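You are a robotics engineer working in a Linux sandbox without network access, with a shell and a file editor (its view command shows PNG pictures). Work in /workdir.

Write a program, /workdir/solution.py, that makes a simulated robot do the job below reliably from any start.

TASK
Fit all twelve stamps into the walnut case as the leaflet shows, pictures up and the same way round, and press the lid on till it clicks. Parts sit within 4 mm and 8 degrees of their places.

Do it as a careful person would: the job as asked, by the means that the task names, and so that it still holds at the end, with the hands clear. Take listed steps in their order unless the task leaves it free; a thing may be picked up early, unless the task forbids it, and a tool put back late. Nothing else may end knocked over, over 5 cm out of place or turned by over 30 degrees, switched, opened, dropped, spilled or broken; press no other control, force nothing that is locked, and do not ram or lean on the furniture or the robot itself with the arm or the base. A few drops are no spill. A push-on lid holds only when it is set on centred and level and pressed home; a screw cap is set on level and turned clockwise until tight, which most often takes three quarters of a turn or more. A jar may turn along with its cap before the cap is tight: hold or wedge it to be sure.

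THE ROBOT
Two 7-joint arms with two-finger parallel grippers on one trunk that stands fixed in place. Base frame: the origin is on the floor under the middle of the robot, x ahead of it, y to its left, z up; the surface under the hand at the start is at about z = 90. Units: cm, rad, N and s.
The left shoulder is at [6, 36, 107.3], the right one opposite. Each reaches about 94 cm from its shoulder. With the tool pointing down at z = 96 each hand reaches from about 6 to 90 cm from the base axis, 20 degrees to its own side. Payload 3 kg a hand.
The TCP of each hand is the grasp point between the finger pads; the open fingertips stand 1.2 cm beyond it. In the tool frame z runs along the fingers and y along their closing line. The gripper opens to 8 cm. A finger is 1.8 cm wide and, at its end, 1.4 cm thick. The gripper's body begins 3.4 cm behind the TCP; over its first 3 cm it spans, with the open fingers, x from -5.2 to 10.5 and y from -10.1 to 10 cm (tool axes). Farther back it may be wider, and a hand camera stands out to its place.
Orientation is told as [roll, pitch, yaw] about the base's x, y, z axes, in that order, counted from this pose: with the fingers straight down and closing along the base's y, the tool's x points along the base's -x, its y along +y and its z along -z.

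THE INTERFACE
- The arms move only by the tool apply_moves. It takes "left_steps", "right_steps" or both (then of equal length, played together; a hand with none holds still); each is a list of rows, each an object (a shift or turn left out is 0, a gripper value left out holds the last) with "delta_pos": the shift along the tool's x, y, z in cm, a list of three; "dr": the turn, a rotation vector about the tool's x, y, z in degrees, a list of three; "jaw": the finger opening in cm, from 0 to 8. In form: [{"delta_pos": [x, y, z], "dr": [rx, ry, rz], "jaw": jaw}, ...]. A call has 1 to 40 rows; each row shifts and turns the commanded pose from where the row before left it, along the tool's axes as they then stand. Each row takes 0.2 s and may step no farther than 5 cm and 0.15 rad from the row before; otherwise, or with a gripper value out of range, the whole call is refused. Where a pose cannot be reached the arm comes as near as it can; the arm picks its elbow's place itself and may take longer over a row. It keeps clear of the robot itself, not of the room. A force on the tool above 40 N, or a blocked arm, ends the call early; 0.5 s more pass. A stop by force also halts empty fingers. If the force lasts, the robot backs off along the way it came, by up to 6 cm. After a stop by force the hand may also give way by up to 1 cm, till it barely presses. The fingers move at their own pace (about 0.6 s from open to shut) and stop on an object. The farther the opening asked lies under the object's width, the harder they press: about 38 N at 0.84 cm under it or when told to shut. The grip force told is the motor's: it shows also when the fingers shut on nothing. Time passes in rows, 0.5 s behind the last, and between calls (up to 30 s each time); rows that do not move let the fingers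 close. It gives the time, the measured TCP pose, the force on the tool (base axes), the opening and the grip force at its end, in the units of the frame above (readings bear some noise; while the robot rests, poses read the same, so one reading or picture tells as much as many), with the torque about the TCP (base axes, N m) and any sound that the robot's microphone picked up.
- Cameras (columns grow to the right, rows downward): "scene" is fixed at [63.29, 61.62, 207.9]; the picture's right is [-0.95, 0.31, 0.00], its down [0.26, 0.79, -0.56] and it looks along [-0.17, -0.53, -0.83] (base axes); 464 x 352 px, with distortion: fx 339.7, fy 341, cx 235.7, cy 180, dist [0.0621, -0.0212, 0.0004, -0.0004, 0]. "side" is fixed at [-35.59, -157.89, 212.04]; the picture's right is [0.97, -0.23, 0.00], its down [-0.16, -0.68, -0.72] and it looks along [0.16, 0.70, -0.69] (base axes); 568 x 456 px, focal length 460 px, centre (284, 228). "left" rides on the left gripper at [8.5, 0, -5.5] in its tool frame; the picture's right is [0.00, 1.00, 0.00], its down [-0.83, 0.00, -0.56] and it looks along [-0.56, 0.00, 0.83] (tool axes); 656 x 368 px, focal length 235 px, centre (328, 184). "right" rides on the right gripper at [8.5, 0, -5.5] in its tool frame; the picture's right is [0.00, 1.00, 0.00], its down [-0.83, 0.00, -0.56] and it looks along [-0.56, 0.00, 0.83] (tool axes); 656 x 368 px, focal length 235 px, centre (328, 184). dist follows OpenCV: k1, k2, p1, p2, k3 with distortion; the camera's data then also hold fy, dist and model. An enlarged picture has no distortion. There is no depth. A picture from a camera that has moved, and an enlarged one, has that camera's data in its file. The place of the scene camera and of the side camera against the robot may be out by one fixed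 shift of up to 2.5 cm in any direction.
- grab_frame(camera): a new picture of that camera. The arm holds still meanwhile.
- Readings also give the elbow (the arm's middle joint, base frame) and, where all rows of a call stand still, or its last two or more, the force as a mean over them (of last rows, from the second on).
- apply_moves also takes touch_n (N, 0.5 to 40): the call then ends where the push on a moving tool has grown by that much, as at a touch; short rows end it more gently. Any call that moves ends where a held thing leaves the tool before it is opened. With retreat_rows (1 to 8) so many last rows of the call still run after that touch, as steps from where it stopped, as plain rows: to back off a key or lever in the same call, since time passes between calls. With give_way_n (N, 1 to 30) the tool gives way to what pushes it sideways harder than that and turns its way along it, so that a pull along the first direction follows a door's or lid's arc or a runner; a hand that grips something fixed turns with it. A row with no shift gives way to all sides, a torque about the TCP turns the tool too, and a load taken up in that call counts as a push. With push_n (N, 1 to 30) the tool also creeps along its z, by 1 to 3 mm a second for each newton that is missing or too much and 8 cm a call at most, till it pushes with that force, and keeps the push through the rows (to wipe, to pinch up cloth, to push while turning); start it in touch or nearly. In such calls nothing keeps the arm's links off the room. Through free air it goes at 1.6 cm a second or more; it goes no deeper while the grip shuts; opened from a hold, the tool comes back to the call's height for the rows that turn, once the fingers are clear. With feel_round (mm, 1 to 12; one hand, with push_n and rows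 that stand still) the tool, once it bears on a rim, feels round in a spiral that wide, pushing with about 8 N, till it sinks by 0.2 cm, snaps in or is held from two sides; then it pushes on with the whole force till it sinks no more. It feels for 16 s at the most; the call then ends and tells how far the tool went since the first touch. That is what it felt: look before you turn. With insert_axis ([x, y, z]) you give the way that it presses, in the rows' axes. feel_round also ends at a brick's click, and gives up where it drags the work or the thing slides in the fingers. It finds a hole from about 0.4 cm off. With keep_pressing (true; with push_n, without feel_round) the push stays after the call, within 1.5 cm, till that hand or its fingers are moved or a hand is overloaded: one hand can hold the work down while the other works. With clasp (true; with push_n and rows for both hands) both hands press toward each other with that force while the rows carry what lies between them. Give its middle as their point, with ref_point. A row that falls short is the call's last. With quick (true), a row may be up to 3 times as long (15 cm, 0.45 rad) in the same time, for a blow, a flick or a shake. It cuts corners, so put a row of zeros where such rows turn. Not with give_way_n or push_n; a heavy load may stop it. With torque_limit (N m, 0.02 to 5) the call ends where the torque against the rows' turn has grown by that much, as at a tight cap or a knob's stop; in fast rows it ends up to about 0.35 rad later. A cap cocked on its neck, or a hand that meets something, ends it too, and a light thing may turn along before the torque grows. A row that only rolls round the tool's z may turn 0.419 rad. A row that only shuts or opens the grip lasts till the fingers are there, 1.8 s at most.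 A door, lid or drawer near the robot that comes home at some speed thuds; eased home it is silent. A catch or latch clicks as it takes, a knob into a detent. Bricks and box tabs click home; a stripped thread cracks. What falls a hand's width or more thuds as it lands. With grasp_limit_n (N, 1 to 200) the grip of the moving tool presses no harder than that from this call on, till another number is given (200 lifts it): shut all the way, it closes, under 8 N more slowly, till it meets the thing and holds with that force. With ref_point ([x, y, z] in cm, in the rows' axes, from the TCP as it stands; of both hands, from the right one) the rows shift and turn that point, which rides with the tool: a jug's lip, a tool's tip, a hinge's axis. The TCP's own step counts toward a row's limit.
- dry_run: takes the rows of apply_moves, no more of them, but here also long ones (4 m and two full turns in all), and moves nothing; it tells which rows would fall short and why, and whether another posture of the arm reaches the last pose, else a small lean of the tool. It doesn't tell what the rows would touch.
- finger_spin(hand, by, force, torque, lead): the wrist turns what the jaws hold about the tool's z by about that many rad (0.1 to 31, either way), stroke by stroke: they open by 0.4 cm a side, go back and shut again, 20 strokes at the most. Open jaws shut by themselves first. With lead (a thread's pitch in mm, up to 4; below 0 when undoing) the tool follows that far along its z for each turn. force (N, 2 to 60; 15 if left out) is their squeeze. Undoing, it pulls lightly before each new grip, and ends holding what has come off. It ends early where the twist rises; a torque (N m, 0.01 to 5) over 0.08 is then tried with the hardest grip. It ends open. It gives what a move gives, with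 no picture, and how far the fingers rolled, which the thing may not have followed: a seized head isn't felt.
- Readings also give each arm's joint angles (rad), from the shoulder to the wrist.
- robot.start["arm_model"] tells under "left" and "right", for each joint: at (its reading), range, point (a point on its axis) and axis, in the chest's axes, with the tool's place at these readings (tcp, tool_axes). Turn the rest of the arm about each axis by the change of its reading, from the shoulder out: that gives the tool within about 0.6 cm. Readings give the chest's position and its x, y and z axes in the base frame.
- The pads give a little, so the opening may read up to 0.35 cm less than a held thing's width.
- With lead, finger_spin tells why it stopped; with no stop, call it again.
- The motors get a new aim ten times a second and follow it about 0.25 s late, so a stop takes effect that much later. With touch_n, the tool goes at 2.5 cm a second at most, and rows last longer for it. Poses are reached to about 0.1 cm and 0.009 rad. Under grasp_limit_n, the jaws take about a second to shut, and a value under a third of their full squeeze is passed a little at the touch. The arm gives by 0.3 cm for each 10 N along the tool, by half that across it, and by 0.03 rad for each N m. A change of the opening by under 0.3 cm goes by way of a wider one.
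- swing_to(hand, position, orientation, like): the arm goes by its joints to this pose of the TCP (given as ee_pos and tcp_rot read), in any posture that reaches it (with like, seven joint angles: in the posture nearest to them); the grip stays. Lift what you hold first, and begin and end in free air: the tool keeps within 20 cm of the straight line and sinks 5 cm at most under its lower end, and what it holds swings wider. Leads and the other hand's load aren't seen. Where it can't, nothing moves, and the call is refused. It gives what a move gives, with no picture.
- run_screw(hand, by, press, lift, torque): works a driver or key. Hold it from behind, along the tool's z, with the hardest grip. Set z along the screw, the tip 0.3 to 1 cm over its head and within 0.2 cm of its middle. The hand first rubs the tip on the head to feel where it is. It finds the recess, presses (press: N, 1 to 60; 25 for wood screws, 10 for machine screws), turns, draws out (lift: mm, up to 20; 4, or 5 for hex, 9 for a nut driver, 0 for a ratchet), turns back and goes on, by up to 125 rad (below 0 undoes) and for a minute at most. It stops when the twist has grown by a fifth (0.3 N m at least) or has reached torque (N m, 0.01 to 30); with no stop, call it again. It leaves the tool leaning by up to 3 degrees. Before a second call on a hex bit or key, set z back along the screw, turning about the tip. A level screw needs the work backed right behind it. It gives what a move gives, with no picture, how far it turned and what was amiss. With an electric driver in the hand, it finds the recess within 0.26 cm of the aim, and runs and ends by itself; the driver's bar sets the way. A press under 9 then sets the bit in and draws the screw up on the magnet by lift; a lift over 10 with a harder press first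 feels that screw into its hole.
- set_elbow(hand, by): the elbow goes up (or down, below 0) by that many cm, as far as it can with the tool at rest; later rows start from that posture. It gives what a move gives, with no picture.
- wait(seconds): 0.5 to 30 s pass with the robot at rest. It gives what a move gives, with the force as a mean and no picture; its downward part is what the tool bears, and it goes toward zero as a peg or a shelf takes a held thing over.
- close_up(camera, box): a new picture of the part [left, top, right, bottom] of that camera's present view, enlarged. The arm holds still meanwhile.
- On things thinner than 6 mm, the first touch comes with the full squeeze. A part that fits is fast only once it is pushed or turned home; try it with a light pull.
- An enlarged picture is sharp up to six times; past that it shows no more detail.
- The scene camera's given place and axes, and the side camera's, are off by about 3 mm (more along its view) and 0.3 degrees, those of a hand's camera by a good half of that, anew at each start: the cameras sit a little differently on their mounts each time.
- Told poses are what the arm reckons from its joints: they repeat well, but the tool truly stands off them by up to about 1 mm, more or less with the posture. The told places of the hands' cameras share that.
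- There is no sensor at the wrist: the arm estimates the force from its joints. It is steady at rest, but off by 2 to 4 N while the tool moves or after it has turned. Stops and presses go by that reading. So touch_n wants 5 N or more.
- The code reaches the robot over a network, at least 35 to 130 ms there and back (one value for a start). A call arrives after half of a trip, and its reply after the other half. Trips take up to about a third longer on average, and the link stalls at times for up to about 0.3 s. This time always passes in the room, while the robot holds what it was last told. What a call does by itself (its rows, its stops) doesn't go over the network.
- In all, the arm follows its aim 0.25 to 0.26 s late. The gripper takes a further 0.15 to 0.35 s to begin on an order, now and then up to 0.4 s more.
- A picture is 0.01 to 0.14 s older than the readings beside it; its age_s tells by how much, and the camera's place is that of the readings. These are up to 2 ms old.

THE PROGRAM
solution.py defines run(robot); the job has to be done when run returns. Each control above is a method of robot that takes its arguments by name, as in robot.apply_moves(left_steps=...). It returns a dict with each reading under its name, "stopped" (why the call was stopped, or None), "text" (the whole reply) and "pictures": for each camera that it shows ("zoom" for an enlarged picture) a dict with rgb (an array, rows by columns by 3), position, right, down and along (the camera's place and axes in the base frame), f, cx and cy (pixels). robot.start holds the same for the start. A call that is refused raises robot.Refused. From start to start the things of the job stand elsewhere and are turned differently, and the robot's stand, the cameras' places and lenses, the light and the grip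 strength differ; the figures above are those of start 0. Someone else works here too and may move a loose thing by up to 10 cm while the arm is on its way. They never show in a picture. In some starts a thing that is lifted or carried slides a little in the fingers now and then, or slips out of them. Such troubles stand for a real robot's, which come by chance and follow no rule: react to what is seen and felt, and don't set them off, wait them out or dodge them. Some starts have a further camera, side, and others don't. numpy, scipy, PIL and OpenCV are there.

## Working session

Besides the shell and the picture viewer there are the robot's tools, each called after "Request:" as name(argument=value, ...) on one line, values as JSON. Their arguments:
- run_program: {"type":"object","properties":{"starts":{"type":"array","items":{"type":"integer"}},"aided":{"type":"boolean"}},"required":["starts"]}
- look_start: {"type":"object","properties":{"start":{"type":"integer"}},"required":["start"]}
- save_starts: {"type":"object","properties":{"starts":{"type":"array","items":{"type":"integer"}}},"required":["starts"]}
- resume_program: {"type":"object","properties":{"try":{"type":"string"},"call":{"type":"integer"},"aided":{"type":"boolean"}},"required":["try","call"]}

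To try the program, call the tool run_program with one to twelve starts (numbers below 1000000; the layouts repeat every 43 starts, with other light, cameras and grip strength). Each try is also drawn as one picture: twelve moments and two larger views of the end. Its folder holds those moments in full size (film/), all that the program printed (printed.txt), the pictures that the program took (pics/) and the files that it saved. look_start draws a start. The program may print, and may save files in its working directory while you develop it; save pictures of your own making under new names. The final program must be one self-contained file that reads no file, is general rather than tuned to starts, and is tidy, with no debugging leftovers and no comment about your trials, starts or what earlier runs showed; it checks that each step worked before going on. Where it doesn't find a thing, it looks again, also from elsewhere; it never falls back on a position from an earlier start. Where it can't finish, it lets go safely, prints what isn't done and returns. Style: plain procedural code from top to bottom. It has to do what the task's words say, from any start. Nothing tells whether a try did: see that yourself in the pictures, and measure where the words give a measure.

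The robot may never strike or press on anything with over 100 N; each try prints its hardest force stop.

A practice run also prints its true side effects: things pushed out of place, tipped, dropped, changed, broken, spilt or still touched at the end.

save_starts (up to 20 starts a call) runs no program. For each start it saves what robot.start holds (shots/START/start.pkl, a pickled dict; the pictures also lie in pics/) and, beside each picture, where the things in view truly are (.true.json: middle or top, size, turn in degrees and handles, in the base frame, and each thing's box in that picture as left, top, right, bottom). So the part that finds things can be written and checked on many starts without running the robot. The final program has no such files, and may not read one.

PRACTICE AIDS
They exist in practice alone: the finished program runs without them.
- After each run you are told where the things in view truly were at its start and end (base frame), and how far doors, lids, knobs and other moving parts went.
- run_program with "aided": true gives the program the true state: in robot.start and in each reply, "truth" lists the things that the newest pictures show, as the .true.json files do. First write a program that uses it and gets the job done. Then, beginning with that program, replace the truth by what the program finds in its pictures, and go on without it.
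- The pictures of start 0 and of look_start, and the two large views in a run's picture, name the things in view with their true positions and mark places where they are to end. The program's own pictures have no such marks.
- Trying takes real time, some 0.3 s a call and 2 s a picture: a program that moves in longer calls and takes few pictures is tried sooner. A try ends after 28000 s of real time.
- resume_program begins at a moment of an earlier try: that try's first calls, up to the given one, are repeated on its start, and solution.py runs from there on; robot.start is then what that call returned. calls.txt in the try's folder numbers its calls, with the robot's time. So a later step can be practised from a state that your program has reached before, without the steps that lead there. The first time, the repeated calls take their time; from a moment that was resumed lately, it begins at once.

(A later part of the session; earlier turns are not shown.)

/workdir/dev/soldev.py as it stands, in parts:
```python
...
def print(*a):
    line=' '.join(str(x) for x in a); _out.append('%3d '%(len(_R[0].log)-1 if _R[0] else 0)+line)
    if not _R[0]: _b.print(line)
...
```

Request:
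run_program(starts=[31,32,33,34,35,36,37,38,39,40,41,42])

```text
start 31: the program ran to its end; ended at 478 s after 282 calls; force stops 0; side effects: none; picture: runs/041_start31/film.png
truly, at the start (base frame, cm): walnut stamp case middle [76.2, 12.2, 91.0], turned -94.0 degrees; house stamp middle [72.3, -15.1, 91.3], turned 94.0 degrees; bird stamp middle [61.6, 14.6, 91.3], turned -155.0 degrees; leaf stamp middle [72.3, 35.7, 91.3], turned 43.0 degrees; toadstool stamp middle [62.3, 8.3, 91.3], turned -114.0 degrees; cat stamp middle [80.2, 27.8, 91.3], turned -46.0 degrees; tree stamp middle [83.9, -4.1, 91.3], turned -139.0 degrees; heart stamp middle [61.2, -5.7, 91.3], turned 65.0 degrees; star stamp middle [95.6, -13.1, 91.3], turned 84.0 degrees; flower stamp middle [79.9, -17.3, 91.3], turned -93.0 degrees; cup stamp middle [75.0, -3.5, 91.3], turned 42.0 degrees; apple stamp middle [62.9, 32.4, 91.3], turned -18.0 degrees; cloud stamp middle [60.9, 26.0, 91.3], turned 74.0 degrees; stamp case lid middle [72.9, -32.6, 92.2], turned 79.0 degrees; pen barrel middle [75.0, -52.0, 95.5], turned -90.0 degrees
truly, at the end (base frame, cm): walnut stamp case middle [76.4, 12.5, 91.0], turned -93.0 degrees; house stamp middle [79.7, 17.4, 91.9], turned -93.0 degrees; bird stamp middle [79.4, 12.4, 91.9], turned -93.0 degrees; leaf stamp middle [80.1, 7.2, 91.9], turned -93.0 degrees; toadstool stamp middle [77.3, 9.3, 91.9], turned -93.0 degrees; cat stamp middle [77.2, 6.3, 91.9], turned -93.0 degrees; tree stamp middle [74.8, 19.6, 91.9], turned -93.0 degrees; heart stamp middle [76.8, 16.6, 91.9], turned -93.0 degrees; star stamp middle [76.5, 12.6, 91.9], turned -92.0 degrees; flower stamp middle [73.7, 16.8, 91.9], turned -93.0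 degrees; cup stamp middle [73.4, 11.8, 91.9], turned -93.0 degrees; apple stamp middle [74.2, 6.5, 91.9], turned -94.0 degrees; cloud stamp middle [72.0, 6.7, 91.9], turned -94.0 degrees; stamp case lid middle [76.4, 12.5, 93.6], turned 87.0 degrees; ink refill middle [75.0, -64.0, 96.7], turned -90.0 degrees; trim ring middle [75.0, -58.0, 94.0], turned -90.0 degrees
The flower has slipped out of the fingers.
The lid has slipped out of the fingers.
All twelve stamps are in their places and the lid has clicked.

start 32: the program ran to its end; ended at 413 s after 252 calls; force stops 0; side effects: none; picture: runs/041_start32/film.png
truly, at the start (base frame, cm): walnut stamp case middle [75.0, -13.0, 91.0], turned -90.0 degrees; house stamp middle [73.4, -27.9, 91.3], turned 26.0 degrees; bird stamp middle [66.3, -0.1, 91.3], turned 177.0 degrees; leaf stamp middle [70.7, 15.4, 91.3], turned -130.0 degrees; toadstool stamp middle [58.7, -12.6, 91.3], turned 49.0 degrees; cat stamp middle [61.0, 10.3, 91.3], turned -152.0 degrees; tree stamp middle [85.2, -13.0, 91.3], turned -178.0 degrees; heart stamp middle [62.3, -24.7, 91.3], turned 177.0 degrees; star stamp middle [82.8, -34.1, 91.3], turned -7.0 degrees; flower stamp middle [64.8, -15.5, 91.3], turned -171.0 degrees; cup stamp middle [77.5, 5.7, 91.3], turned -100.0 degrees; apple stamp middle [86.2, 12.6, 91.3], turned 150.0 degrees; cloud stamp middle [65.5, -8.4, 91.3], turned 152.0 degrees; stamp case lid middle [85.3, -51.5, 92.2], turned 69.0 degrees
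truly, at the end (base frame, cm): walnut stamp case middle [75.0, -13.0, 91.0], turned -90.0 degrees; house stamp middle [78.1, -7.9, 91.9], turned -90.0 degrees; bird stamp middle [78.1, -12.8, 91.9], turned -90.0 degrees; leaf stamp middle [79.0, -18.1, 91.9], turned -90.0 degrees; toadstool stamp middle [76.1, -16.1, 91.9], turned -90.0 degrees; cat stamp middle [76.1, -19.0, 91.9], turned -90.0 degrees; tree stamp middle [73.1, -5.9, 91.9], turned -90.0 degrees; heart stamp middle [75.1, -8.8, 91.9], turned -90.0 degrees; star stamp middle [75.1, -12.9, 91.9], turned -90.0 degrees; flower stamp middle [72.1, -8.8, 91.9], turned -90.0 degrees; cup stamp middle [72.1, -13.7, 91.9], turned -90.0 degrees; apple stamp middle [73.2, -19.0, 91.9], turned -90.0 degrees; cloud stamp middle [71.1, -18.8, 91.9], turned -91.0 degrees; stamp case lid middle [75.0, -13.0, 93.6], turned 90.0 degrees; pen barrel middle [75.0, -77.0, 95.5], turned -90.0 degrees; pen parts block middle [75.0, -83.0, 92.2], turned -90.0 degrees
truly, parts that move: left stock cupboard door turns from 0 (shut) to 108 (open) degrees: 0 at the start, 0 to 0 on the way, 0 at the end
All twelve stamps are in their places and the lid has clicked.

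start 33: the program ran to its end; ended at 397 s after 253 calls; force stops 0; side effects: none; picture: runs/041_start33/film.png
truly, at the start (base frame, cm): walnut stamp case middle [78.0, 8.9, 91.0], turned -73.0 degrees; house stamp middle [68.6, -12.8, 91.3], turned 139.0 degrees; bird stamp middle [59.5, -22.0, 91.3], turned 158.0 degrees; leaf stamp middle [71.4, -6.3, 91.3], turned 9.0 degrees; toadstool stamp middle [64.6, 19.6, 91.3], turned 13.0 degrees; cat stamp middle [65.6, 27.2, 91.3], turned -129.0 degrees; tree stamp middle [64.2, -1.0, 91.3], turned -90.0 degrees; heart stamp middle [67.1, 5.6, 91.3], turned -95.0 degrees; star stamp middle [78.8, -7.1, 91.3], turned -159.0 degrees; flower stamp middle [60.5, 13.5, 91.3], turned -90.0 degrees; cup stamp middle [76.9, 26.5, 91.3], turned 122.0 degrees; apple stamp middle [92.0, 24.8, 91.3], turned -2.0 degrees; cloud stamp middle [58.6, 21.5, 91.3], turned -67.0 degrees; stamp case lid middle [87.9, -35.6, 92.2], turned 6.0 degrees; leaflet middle [99.1, 0.7, 103.3], turned -92.0 degrees
truly, at the end (base frame, cm): walnut stamp case middle [78.2, 8.9, 91.0], turned -73.0 degrees; house stamp middle [79.7, 14.5, 91.9], turned -73.0 degrees; bird stamp middle [81.1, 9.8, 91.9], turned -73.0 degrees; leaf stamp middle [83.6, 5.2, 91.9], turned -73.0 degrees; toadstool stamp middle [80.2, 6.2, 91.9], turned -73.0 degrees; cat stamp middle [81.1, 3.4, 91.9], turned -73.0 degrees; tree stamp middle [74.3, 15.1, 91.9], turned -73.0 degrees; heart stamp middle [77.2, 12.8, 91.9], turned -74.0 degrees; star stamp middle [78.4, 8.9, 91.9], turned -73.0 degrees; flower stamp middle [74.2, 12.0, 91.9], turned -73.0 degrees; cup stamp middle [75.6, 7.3, 91.9], turned -73.0 degrees; apple stamp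 middle [78.3, 2.5, 91.9], turned -73.0 degrees; cloud stamp middle [76.2, 2.1, 91.9], turned -73.0 degrees; stamp case lid middle [78.2, 8.9, 93.6], turned 107.0 degrees; ink refill middle [75.0, -69.0, 96.7], turned -90.0 degrees; trim ring middle [75.0, -63.0, 94.0], turned -90.0 degrees
All twelve stamps are in their places and the lid has clicked.

start 34: the program ran to its end; ended at 449 s after 275 calls; force stops 0; side effects: none; picture: runs/041_start34/film.png
truly, at the start (base frame, cm): walnut stamp case middle [75.0, 7.0, 91.0], turned -90.0 degrees; house stamp middle [77.8, -13.7, 91.3], turned -88.0 degrees; bird stamp middle [65.6, -23.4, 91.3], turned 35.0 degrees; leaf stamp middle [67.0, 23.7, 91.3], turned -87.0 degrees; toadstool stamp middle [81.5, 22.6, 91.3], turned -172.0 degrees; cat stamp middle [75.3, 31.6, 91.3], turned 19.0 degrees; tree stamp middle [84.7, 12.3, 91.3], turned -6.0 degrees; heart stamp middle [71.6, -20.1, 91.3], turned 83.0 degrees; star stamp middle [84.7, -4.3, 91.3], turned -108.0 degrees; flower stamp middle [70.6, -12.6, 91.3], turned -160.0 degrees; cup stamp middle [62.9, 12.8, 91.3], turned -98.0 degrees; apple stamp middle [74.3, 20.4, 91.3], turned -179.0 degrees; cloud stamp middle [61.7, -0.5, 91.3], turned -136.0 degrees; stamp case lid middle [82.4, -34.5, 92.2], turned 8.0 degrees
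truly, at the end (base frame, cm): walnut stamp case middle [75.2, 7.2, 91.0], turned -90.0 degrees; house stamp middle [78.2, 12.2, 91.9], turned -90.0 degrees; bird stamp middle [78.2, 7.3, 91.9], turned -90.0 degrees; leaf stamp middle [79.2, 2.1, 91.9], turned -90.0 degrees; toadstool stamp middle [76.3, 4.1, 91.9], turned -90.0 degrees; cat stamp middle [76.2, 1.1, 91.9], turned -90.0 degrees; tree stamp middle [73.2, 14.3, 91.9], turned -90.0 degrees; heart stamp middle [75.3, 11.3, 91.9], turned -91.0 degrees; star stamp middle [75.3, 7.2, 91.9], turned -90.0 degrees; flower stamp middle [72.2, 11.3, 91.9], turned -90.0 degrees; cup stamp middle [72.3, 6.4, 91.9], turned -90.0 degrees; apple stamp middle [73.2, 1.1, 91.9], turned -90.0 degrees; cloud stamp middle [71.2, 1.3, 91.9], turned -90.0 degrees; stamp case lid middle [75.2, 7.2, 93.6], turned 90.0 degrees; ink refill middle [75.0, -69.0, 96.7], turned -90.0 degrees; trim ring middle [75.0, -63.0, 94.0], turned -90.0 degrees
truly, parts that move: left stock cupboard door turns from 0 (shut) to 108 (open) degrees: 0 at the start, 0 to 0 on the way, 0 at the end
The leaf has slipped out of the fingers.
All twelve stamps are in their places and the lid has clicked.

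start 35: the program ran to its end; ended at 468 s after 262 calls; force stops 0; side effects: none; picture: runs/041_start35/film.png
truly, at the start (base frame, cm): walnut stamp case middle [71.0, 11.5, 91.0], turned 89.0 degrees; house stamp middle [81.9, -8.5, 91.3], turned -22.0 degrees; bird stamp middle [60.6, 4.2, 91.3], turned 14.0 degrees; leaf stamp middle [70.3, 38.0, 91.3], turned -10.0 degrees; toadstool stamp middle [81.6, 4.4, 91.3], turned 146.0 degrees; cat stamp middle [87.5, 35.1, 91.3], turned -27.0 degrees; tree stamp middle [85.4, -33.2, 91.3], turned -104.0 degrees; heart stamp middle [74.2, -13.1, 91.3], turned 55.0 degrees; star stamp middle [84.3, -20.5, 91.3], turned -54.0 degrees; flower stamp middle [65.7, -9.0, 91.3], turned -141.0 degrees; cup stamp middle [73.0, 31.2, 91.3], turned -8.0 degrees; apple stamp middle [59.2, 12.1, 91.3], turned 64.0 degrees; cloud stamp middle [60.0, 29.3, 91.3], turned 156.0 degrees; stamp case lid middle [66.7, -33.6, 92.2], turned -10.0 degrees
truly, at the end (base frame, cm): walnut stamp case middle [71.2, 11.5, 91.0], turned 89.0 degrees; house stamp middle [74.3, 16.5, 91.9], turned -91.0 degrees; bird stamp middle [74.2, 11.6, 91.9], turned -91.0 degrees; leaf stamp middle [75.1, 6.4, 91.9], turned -91.0 degrees; toadstool stamp middle [72.2, 8.3, 91.9], turned -91.0 degrees; cat stamp middle [72.2, 5.4, 91.9], turned -91.0 degrees; tree stamp middle [69.3, 18.6, 91.9], turned -91.0 degrees; heart stamp middle [71.4, 15.5, 91.9], turned -92.0 degrees; star stamp middle [71.3, 11.4, 91.9], turned -91.0 degrees; flower stamp middle [68.3, 15.7, 91.9], turned -91.0 degrees; cup stamp middle [68.2, 10.7, 91.9], turned -91.0 degrees; apple stamp middle [69.2, 5.5, 91.9], turned -91.0 degrees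; cloud stamp middle [67.2, 5.7, 91.9], turned -91.0 degrees; stamp case lid middle [71.2, 11.5, 93.6], turned 89.0 degrees; ink refill middle [75.0, -69.0, 96.7], turned -90.0 degrees; trim ring middle [75.0, -63.0, 94.0], turned -90.0 degrees
truly, parts that move: left stock cupboard door turns from 0 (shut) to 108 (open) degrees: 0 at the start, 0 to 0 on the way, 0 at the end
All twelve stamps are in their places and the lid has clicked.

start 36: the program ran to its end; ended at 461 s after 252 calls; force stops 0; side effects: none; picture: runs/041_start36/film.png
truly, at the start (base frame, cm): walnut stamp case middle [79.8, 12.0, 91.0], turned -96.0 degrees; house stamp middle [73.3, -17.6, 91.3], turned -52.0 degrees; bird stamp middle [61.8, 13.8, 91.3], turned 112.0 degrees; leaf stamp middle [63.7, 41.9, 91.3], turned -139.0 degrees; toadstool stamp middle [58.5, 34.6, 91.3], turned 135.0 degrees; cat stamp middle [66.4, 26.2, 91.3], turned 27.0 degrees; tree stamp middle [64.3, -9.9, 91.3], turned -48.0 degrees; heart stamp middle [64.1, 5.0, 91.3], turned 111.0 degrees; star stamp middle [83.7, -9.1, 91.3], turned 16.0 degrees; flower stamp middle [71.5, -3.2, 91.3], turned 77.0 degrees; cup stamp middle [80.8, 31.6, 91.3], turned -30.0 degrees; apple stamp middle [87.6, 40.0, 91.3], turned 176.0 degrees; cloud stamp middle [66.8, 35.5, 91.3], turned -120.0 degrees; stamp case lid middle [77.5, -31.8, 92.2], turned -158.0 degrees
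truly, at the end (base frame, cm): walnut stamp case middle [79.9, 12.1, 91.0], turned -96.0 degrees; house stamp middle [83.5, 16.8, 91.9], turned -96.0 degrees; bird stamp middle [82.9, 11.9, 91.9], turned -96.0 degrees; leaf stamp middle [83.4, 6.7, 91.9], turned -96.0 degrees; toadstool stamp middle [80.7, 8.9, 91.9], turned -96.0 degrees; cat stamp middle [80.4, 6.0, 91.9], turned -96.0 degrees; tree stamp middle [78.7, 19.4, 91.9], turned -96.0 degrees; heart stamp middle [80.4, 16.2, 91.9], turned -95.0 degrees; star stamp middle [80.0, 12.2, 91.9], turned -96.0 degrees; flower stamp middle [77.5, 16.6, 91.9], turned -96.0 degrees; cup stamp middle [76.9, 11.6, 91.9], turned -96.0 degrees; apple stamp middle [77.5, 6.4, 91.9], turned -96.0 degrees; cloud stamp middle [75.5, 6.7, 91.9], turned -96.0 degrees; stamp case lid middle [79.9, 12.1, 93.6], turned -96.0 degrees; ink refill middle [75.0, -64.0, 96.7], turned -90.0 degrees; trim ring middle [75.0, -58.0, 94.0], turned -90.0 degrees
All twelve stamps are in their places and the lid has clicked.

start 37: the program ran to its end; ended at 606 s after 338 calls; force stops 0; side effects: none; picture: runs/041_start37/film.png
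truly, at the start (base frame, cm): walnut stamp case middle [74.6, -0.2, 91.0], turned 106.0 degrees; house stamp middle [63.7, -15.5, 91.3], turned -26.0 degrees; bird stamp middle [60.0, -8.3, 91.3], turned 74.0 degrees; leaf stamp middle [69.7, 12.8, 91.3], turned 4.0 degrees; toadstool stamp middle [62.0, 16.3, 91.3], turned -65.0 degrees; cat stamp middle [77.0, 28.2, 91.3], turned -79.0 degrees; tree stamp middle [71.0, -23.4, 91.3], turned -3.0 degrees; heart stamp middle [76.6, 14.0, 91.3], turned 146.0 degrees; star stamp middle [62.8, -27.0, 91.3], turned 169.0 degrees; flower stamp middle [83.4, -23.6, 91.3], turned -13.0 degrees; cup stamp middle [59.5, 8.8, 91.3], turned -72.0 degrees; apple stamp middle [66.8, 26.4, 91.3], turned 68.0 degrees; cloud stamp middle [86.3, 34.1, 91.3], turned 39.0 degrees; stamp case lid middle [78.7, -39.8, 92.2], turned -168.0 degrees
truly, at the end (base frame, cm): walnut stamp case middle [74.7, 0.2, 91.0], turned 107.0 degrees; house stamp middle [76.2, 5.9, 91.9], turned -73.0 degrees; bird stamp middle [77.7, 1.1, 91.9], turned -73.0 degrees; leaf stamp middle [80.1, -3.5, 91.9], turned -73.0 degrees; toadstool stamp middle [76.7, -2.4, 91.9], turned -73.0 degrees; cat stamp middle [77.6, -5.3, 91.9], turned -73.0 degrees; tree stamp middle [70.9, 6.4, 91.9], turned -73.0 degrees; heart stamp middle [73.6, 4.1, 91.9], turned -74.0 degrees; star stamp middle [74.9, 0.2, 91.9], turned -73.0 degrees; flower stamp middle [70.8, 3.3, 91.9], turned -73.0 degrees; cup stamp middle [72.2, -1.4, 91.9], turned -73.0 degrees; apple stamp middle [74.8, -6.2, 91.9], turned -73.0 degrees; cloud stamp middle [72.6, -6.6, 91.9], turned -73.0 degrees; stamp case lid middle [74.7, 0.2, 93.6], turned -73.0 degrees; ink refill middle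 [75.0, -69.0, 96.7], turned -90.0 degrees; trim ring middle [75.0, -63.0, 94.0], turned -90.0 degrees
truly, parts that move: left stock cupboard door turns from 0 (shut) to 108 (open) degrees: 0 at the start, 0 to 0 on the way, 0 at the end
The apple has slipped out of the fingers.
The star has slipped out of the fingers.
The star has slipped out of the fingers.
All twelve stamps are in their places and the lid has clicked.

start 38: the program ran to its end; ended at 440 s after 262 calls; force stops 0; side effects: none; picture: runs/041_start38/film.png
truly, at the start (base frame, cm): walnut stamp case middle [75.8, 11.5, 91.0], turned -109.0 degrees; house stamp middle [61.8, -15.3, 91.3], turned 169.0 degrees; bird stamp middle [76.2, -18.6, 91.3], turned 38.0 degrees; leaf stamp middle [75.6, 36.0, 91.3], turned 2.0 degrees; toadstool stamp middle [68.1, -3.9, 91.3], turned 131.0 degrees; cat stamp middle [71.9, 26.2, 91.3], turned -92.0 degrees; tree stamp middle [65.9, -43.7, 91.3], turned 125.0 degrees; heart stamp middle [70.4, -14.6, 91.3], turned 91.0 degrees; star stamp middle [85.4, -21.4, 91.3], turned -88.0 degrees; flower stamp middle [77.1, -4.3, 91.3], turned -150.0 degrees; cup stamp middle [62.3, 21.5, 91.3], turned 148.0 degrees; apple stamp middle [60.5, 8.8, 91.3], turned -167.0 degrees; cloud stamp middle [58.9, 33.5, 91.3], turned -96.0 degrees; stamp case lid middle [69.5, -30.5, 92.2], turned 0.0 degrees
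truly, at the end (base frame, cm): walnut stamp case middle [76.0, 11.5, 91.0], turned -108.0 degrees; house stamp middle [80.5, 15.4, 91.9], turned -108.0 degrees; bird stamp middle [79.0, 10.7, 91.9], turned -108.0 degrees; leaf stamp middle [78.3, 5.4, 91.9], turned -108.0 degrees; toadstool stamp middle [76.1, 8.2, 91.9], turned -108.0 degrees; cat stamp middle [75.0, 5.5, 91.9], turned -108.0 degrees; tree stamp middle [76.4, 18.8, 91.9], turned -108.0 degrees; heart stamp middle [77.3, 15.3, 91.9], turned -108.0 degrees; star stamp middle [76.1, 11.5, 91.9], turned -108.0 degrees; flower stamp middle [74.6, 16.4, 91.9], turned -108.0 degrees; cup stamp middle [73.0, 11.7, 91.9], turned -108.0 degrees; apple stamp middle [72.3, 6.4, 91.9], turned -108.0 degrees; cloud stamp middle [70.4, 7.1, 91.9], turned -108.0 degrees; stamp case lid middle [76.0, 11.5, 93.6], turned 72.0 degrees; ink refill middle [75.0, -69.0, 96.7], turned -90.0 degrees; trim ring middle [75.0, -63.0, 94.0], turned -90.0 degrees
All twelve stamps are in their places and the lid has clicked.

start 39: the program ran to its end; ended at 420 s after 243 calls; force stops 0; side effects: none; picture: runs/041_start39/film.png
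truly, at the start (base frame, cm): walnut stamp case middle [75.0, 7.0, 91.0], turned -90.0 degrees; house stamp middle [89.8, -21.5, 91.3], turned -174.0 degrees; bird stamp middle [75.8, -13.3, 91.3], turned 17.0 degrees; leaf stamp middle [76.3, 21.7, 91.3], turned 157.0 degrees; toadstool stamp middle [63.4, 13.9, 91.3], turned 116.0 degrees; cat stamp middle [74.0, 30.0, 91.3], turned 92.0 degrees; tree stamp middle [84.1, 7.3, 91.3], turned -12.0 degrees; heart stamp middle [61.1, -6.9, 91.3], turned 21.0 degrees; star stamp middle [60.7, 5.0, 91.3], turned 33.0 degrees; flower stamp middle [60.2, -15.5, 91.3], turned -172.0 degrees; cup stamp middle [58.7, 21.8, 91.3], turned -124.0 degrees; apple stamp middle [71.7, 36.4, 91.3], turned 10.0 degrees; cloud stamp middle [69.9, -5.4, 91.3], turned -18.0 degrees; stamp case lid middle [72.4, -34.3, 92.2], turned 66.0 degrees; leaflet middle [98.8, 16.7, 103.3], turned -93.0 degrees
truly, at the end (base frame, cm): walnut stamp case middle [75.2, 6.9, 91.0], turned -90.0 degrees; house stamp middle [78.2, 11.9, 91.9], turned -90.0 degrees; bird stamp middle [78.2, 6.9, 91.9], turned -90.0 degrees; leaf stamp middle [79.2, 1.8, 91.9], turned -90.0 degrees; toadstool stamp middle [76.2, 3.8, 91.9], turned -90.0 degrees; cat stamp middle [76.3, 0.8, 91.9], turned -90.0 degrees; tree stamp middle [73.2, 14.0, 91.9], turned -90.0 degrees; heart stamp middle [75.3, 11.0, 91.9], turned -90.0 degrees; star stamp middle [75.2, 6.9, 91.9], turned -90.0 degrees; flower stamp middle [72.3, 11.0, 91.9], turned -90.0 degrees; cup stamp middle [72.2, 6.1, 91.9], turned -90.0 degrees; apple stamp middle [73.3, 0.8, 91.9], turned -90.0 degrees; cloud stamp middle [71.2, 1.0, 91.9], turned -90.0 degrees; stamp case lid middle [75.2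, 6.9, 93.6], turned 90.0 degrees; ink refill middle [75.0, -69.0, 96.7], turned -90.0 degrees; trim ring middle [75.0, -63.0, 94.0], turned -90.0 degrees
truly, parts that move: right stock cupboard door turns from 0 (shut) to 108 (open) degrees: 0 at the start, 0 to 0 on the way, 0 at the end
All twelve stamps are in their places and the lid has clicked.

start 40: the program ran to its end; ended at 487 s after 290 calls; force stops 0; side effects: none; picture: runs/041_start40/film.png
truly, at the start (base frame, cm): walnut stamp case middle [75.5, 5.7, 91.0], turned -96.0 degrees; house stamp middle [62.3, -8.5, 91.3], turned 142.0 degrees; bird stamp middle [71.7, -13.3, 91.3], turned -151.0 degrees; leaf stamp middle [77.5, 20.7, 91.3], turned -26.0 degrees; toadstool stamp middle [67.7, 32.5, 91.3], turned 132.0 degrees; cat stamp middle [74.8, 38.2, 91.3], turned -119.0 degrees; tree stamp middle [61.6, 9.1, 91.3], turned -54.0 degrees; heart stamp middle [81.8, -19.7, 91.3], turned -74.0 degrees; star stamp middle [80.0, -11.7, 91.3], turned -72.0 degrees; flower stamp middle [61.0, -25.1, 91.3], turned 97.0 degrees; cup stamp middle [79.8, 28.1, 91.3], turned -48.0 degrees; apple stamp middle [61.7, 3.1, 91.3], turned -2.0 degrees; cloud stamp middle [65.9, 23.2, 91.3], turned 119.0 degrees; stamp case lid middle [69.2, -41.4, 92.2], turned -34.0 degrees; pen barrel middle [75.0, -57.0, 95.5], turned -90.0 degrees
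truly, at the end (base frame, cm): walnut stamp case middle [75.6, 5.7, 91.0], turned -97.0 degrees; house stamp middle [79.3, 10.4, 91.9], turned -97.0 degrees; bird stamp middle [78.7, 5.5, 91.9], turned -97.0 degrees; leaf stamp middle [79.1, 0.2, 91.9], turned -97.0 degrees; toadstool stamp middle [76.4, 2.5, 91.9], turned -96.0 degrees; cat stamp middle [76.1, -0.5, 91.9], turned -97.0 degrees; tree stamp middle [74.5, 13.0, 91.9], turned -97.0 degrees; heart stamp middle [76.2, 9.8, 91.9], turned -97.0 degrees; star stamp middle [75.7, 5.6, 91.9], turned -97.0 degrees; flower stamp middle [73.2, 10.2, 91.9], turned -97.0 degrees; cup stamp middle [72.7, 5.3, 91.9], turned -97.0 degrees; apple stamp middle [73.1, -0.1, 91.9], turned -97.0 degrees; cloud stamp middle [71.0, 0.4, 91.9], turned -97.0 degrees; stamp case lid middle [75.6, 5.7, 93.6], turned 83.0 degrees; ink refill middle [75.0, -69.0, 96.7], turned -90.0 degrees; trim ring middle [75.0, -63.0, 94.0], turned -90.0 degrees
The flower has slipped out of the fingers.
All twelve stamps are in their places and the lid has clicked.

start 41: the program ran to its end; ended at 797 s after 414 calls; force stops 0; side effects: none; picture: runs/041_start41/film.png
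truly, at the start (base frame, cm): walnut stamp case middle [77.4, -2.7, 91.0], turned -91.0 degrees; house stamp middle [62.7, -29.4, 91.3], turned 176.0 degrees; bird stamp middle [72.2, -16.3, 91.3], turned 110.0 degrees; leaf stamp middle [66.0, 1.0, 91.3], turned -73.0 degrees; toadstool stamp middle [67.1, 13.5, 91.3], turned 85.0 degrees; cat stamp middle [74.0, 12.9, 91.3], turned -144.0 degrees; tree stamp middle [66.0, -11.1, 91.3], turned 26.0 degrees; heart stamp middle [66.8, -22.4, 91.3], turned 99.0 degrees; star stamp middle [90.9, -33.1, 91.3], turned -149.0 degrees; flower stamp middle [74.7, -27.2, 91.3], turned -7.0 degrees; cup stamp middle [96.6, 22.3, 91.3], turned 74.0 degrees; apple stamp middle [74.9, 19.4, 91.3], turned 124.0 degrees; cloud stamp middle [59.4, 17.3, 91.3], turned 14.0 degrees; stamp case lid middle [66.8, -43.3, 92.2], turned 146.0 degrees
truly, at the end (base frame, cm): walnut stamp case middle [77.5, -2.6, 91.0], turned -92.0 degrees; house stamp middle [80.7, 2.4, 91.9], turned -92.0 degrees; bird stamp middle [80.5, -2.5, 91.9], turned -91.0 degrees; leaf stamp middle [81.4, -7.7, 91.9], turned -92.0 degrees; toadstool stamp middle [78.5, -5.7, 91.9], turned -90.0 degrees; cat stamp middle [78.5, -8.7, 91.9], turned -92.0 degrees; tree stamp middle [75.7, 4.5, 91.9], turned -92.0 degrees; heart stamp middle [77.7, 1.5, 91.9], turned -91.0 degrees; star stamp middle [77.6, -2.6, 91.9], turned -91.0 degrees; flower stamp middle [74.7, 1.6, 91.9], turned -92.0 degrees; cup stamp middle [74.6, -3.3, 91.9], turned -92.0 degrees; apple stamp middle [75.5, -8.5, 91.9], turned -91.0 degrees; cloud stamp middle [73.4, -8.3, 91.9], turned -91.0 degrees; stamp case lid middle [77.5, -2.6, 93.6], turned -92.0 degrees; pen barrel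 middle [75.0, -67.0, 95.5], turned -90.0 degrees; ink refill middle [75.0, -79.0, 96.7], turned -90.0 degrees
truly, parts that move: right stock cupboard door turns from 0 (shut) to 108 (open) degrees: 0 at the start, 0 to 0 on the way, 0 at the end; left stock cupboard door turns from 0 (shut) to 108 (open) degrees: 0 at the start, 0 to 0 on the way, 0 at the end
The house has slipped out of the fingers.
The cat has slipped out of the fingers.
All twelve stamps are in their places and the lid has clicked.

start 42: the program ran to its end; ended at 559 s after 322 calls; force stops 0; side effects: none; picture: runs/041_start42/film.png
truly, at the start (base frame, cm): walnut stamp case middle [78.5, 9.2, 91.0], turned -94.0 degrees; house stamp middle [66.7, -5.5, 91.3], turned -126.0 degrees; bird stamp middle [91.7, -21.8, 91.3], turned 142.0 degrees; leaf stamp middle [93.8, 34.2, 91.3], turned -166.0 degrees; toadstool stamp middle [59.1, 13.9, 91.3], turned -25.0 degrees; cat stamp middle [73.4, 29.8, 91.3], turned 91.0 degrees; tree stamp middle [69.2, -15.5, 91.3], turned 5.0 degrees; heart stamp middle [58.6, -10.2, 91.3], turned 95.0 degrees; star stamp middle [65.3, 1.9, 91.3], turned -24.0 degrees; flower stamp middle [79.1, -13.7, 91.3], turned -152.0 degrees; cup stamp middle [80.9, 24.5, 91.3], turned 88.0 degrees; apple stamp middle [64.7, 29.9, 91.3], turned -120.0 degrees; cloud stamp middle [76.9, 35.3, 91.3], turned -7.0 degrees; stamp case lid middle [71.6, -31.6, 92.2], turned 113.0 degrees
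truly, at the end (base frame, cm): walnut stamp case middle [78.8, 9.2, 91.0], turned -94.0 degrees; house stamp middle [82.2, 14.0, 91.9], turned -94.0 degrees; bird stamp middle [81.8, 9.1, 91.9], turned -94.0 degrees; leaf stamp middle [82.5, 3.8, 91.9], turned -94.0 degrees; toadstool stamp middle [79.6, 6.0, 91.9], turned -94.0 degrees; cat stamp middle [79.5, 3.0, 91.9], turned -94.0 degrees; tree stamp middle [77.3, 16.4, 91.9], turned -94.0 degrees; heart stamp middle [79.2, 13.3, 91.9], turned -94.0 degrees; star stamp middle [78.9, 9.2, 91.9], turned -95.0 degrees; flower stamp middle [76.2, 13.5, 91.9], turned -94.0 degrees; cup stamp middle [75.7, 8.6, 91.9], turned -94.0 degrees; apple stamp middle [76.6, 3.2, 91.9], turned -94.0 degrees; cloud stamp middle [74.4, 3.5, 91.9], turned -94.0 degrees; stamp case lid middle [78.8, 9.2, 93.6], turned 86.0 degrees; ink refill middle [75.0, -69.0, 96.7], turned -90.0 degrees; trim ring middle [75.0, -63.0, 94.0], turned -90.0 degrees
The house has slipped out of the fingers.
The star has slipped out of the fingers.
All twelve stamps are in their places and the lid has clicked.
```

```bash
cd /workdir && cmp solution.py dev/final.py && echo same && wc -l solution.py && python3 -c "import ast;ast.parse(open('solution.py').read());print('parses')" && grep -n "open(\|print(\|truth\|DEV" solution.py | head -20; ls runs | tail -22; ls runs/041_start41; cat runs/041_start41/printed.txt
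```

```text
same
1555 solution.py
parses
1200:        print(f"The {job.held} has slipped out of the fingers.")
1555:    print("Not done: " + undone if undone else "All twelve stamps are in their places and the lid has clicked.")
039_start27
039_start3
040_start1643
040_start16699
040_start31802
040_start32363
040_start35157
040_start43001
040_start50
040_start780
041_start31
041_start32
041_start33
041_start34
041_start35
041_start36
041_start37
041_start38
041_start39
041_start40
041_start41
041_start42
calls.txt
film
film.png
pics
printed.txt
solution.py
The house has slipped out of the fingers.
The cat has slipped out of the fingers.
All twelve stamps are in their places and the lid has clicked.
```

View /workdir/runs/041_start41/film.png

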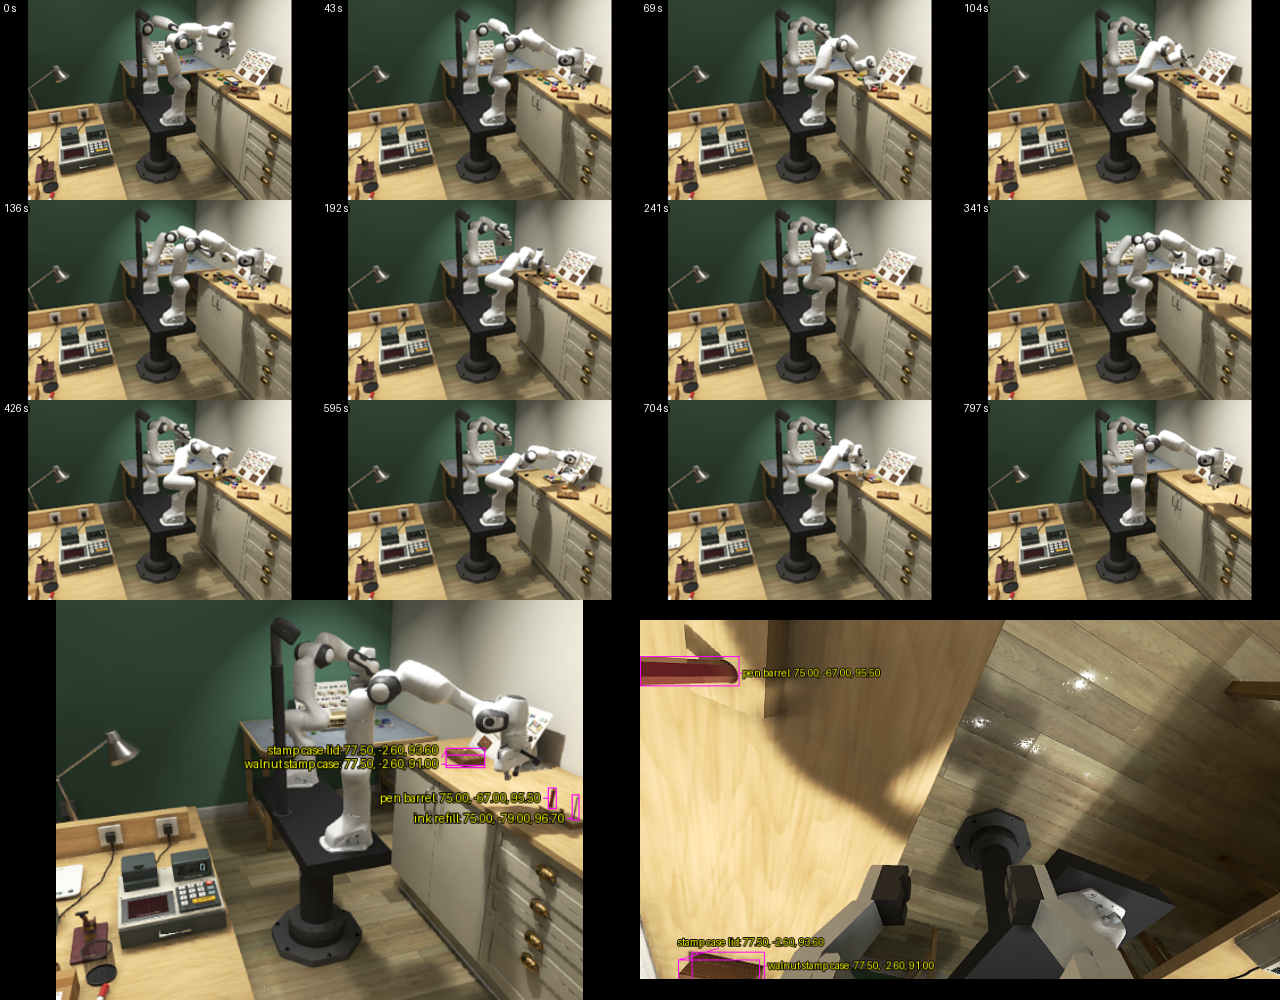

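```bash
cd /workdir && for d in runs/040_* runs/041_*; do cmp -s $d/solution.py solution.py && s=same || s=DIFF; echo "$d $s slips=$(grep -c slipped $d/printed.txt) lid_slips=$(grep -c 'lid has slipped' $d/printed.txt) | $(tail -1 $d/printed.txt)"; done; echo total $(cat runs/040_*/printed.txt runs/041_*/printed.txt | grep -c slipped) in $(grep -l slipped runs/040_*/printed.txt runs/041_*/printed.txt | wc -l) tries
```

```text
runs/040_start1643 same slips=2 lid_slips=0 | All twelve stamps are in their places and the lid has clicked.
runs/040_start16699 same slips=1 lid_slips=0 | All twelve stamps are in their places and the lid has clicked.
runs/040_start31802 same slips=1 lid_slips=0 | All twelve stamps are in their places and the lid has clicked.
runs/040_start32363 same slips=1 lid_slips=0 | All twelve stamps are in their places and the lid has clicked.
runs/040_start35157 same slips=1 lid_slips=0 | All twelve stamps are in their places and the lid has clicked.
runs/040_start43001 same slips=0 lid_slips=0 | All twelve stamps are in their places and the lid has clicked.
runs/040_start50 same slips=2 lid_slips=0 | All twelve stamps are in their places and the lid has clicked.
runs/040_start780 same slips=1 lid_slips=0 | All twelve stamps are in their places and the lid has clicked.
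runs/041_start31 same slips=2 lid_slips=1 | All twelve stamps are in their places and the lid has clicked.
runs/041_start32 same slips=0 lid_slips=0 | All twelve stamps are in their places and the lid has clicked.
runs/041_start33 same slips=0 lid_slips=0 | All twelve stamps are in their places and the lid has clicked.
runs/041_start34 same slips=1 lid_slips=0 | All twelve stamps are in their places and the lid has clicked.
runs/041_start35 same slips=0 lid_slips=0 | All twelve stamps are in their places and the lid has clicked.
runs/041_start36 same slips=0 lid_slips=0 | All twelve stamps are in their places and the lid has clicked.
runs/041_start37 same slips=3 lid_slips=0 | All twelve stamps are in their places and the lid has clicked.
runs/041_start38 same slips=0 lid_slips=0 | All twelve stamps are in their places and the lid has clicked.
runs/041_start39 same slips=0 lid_slips=0 | All twelve stamps are in their places and the lid has clicked.
runs/041_start40 same slips=1 lid_slips=0 | All twelve stamps are in their places and the lid has clicked.
runs/041_start41 same slips=2 lid_slips=0 | All twelve stamps are in their places and the lid has clicked.
runs/041_start42 same slips=2 lid_slips=0 | All twelve stamps are in their places and the lid has clicked.
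total 20 in 13 tries
```

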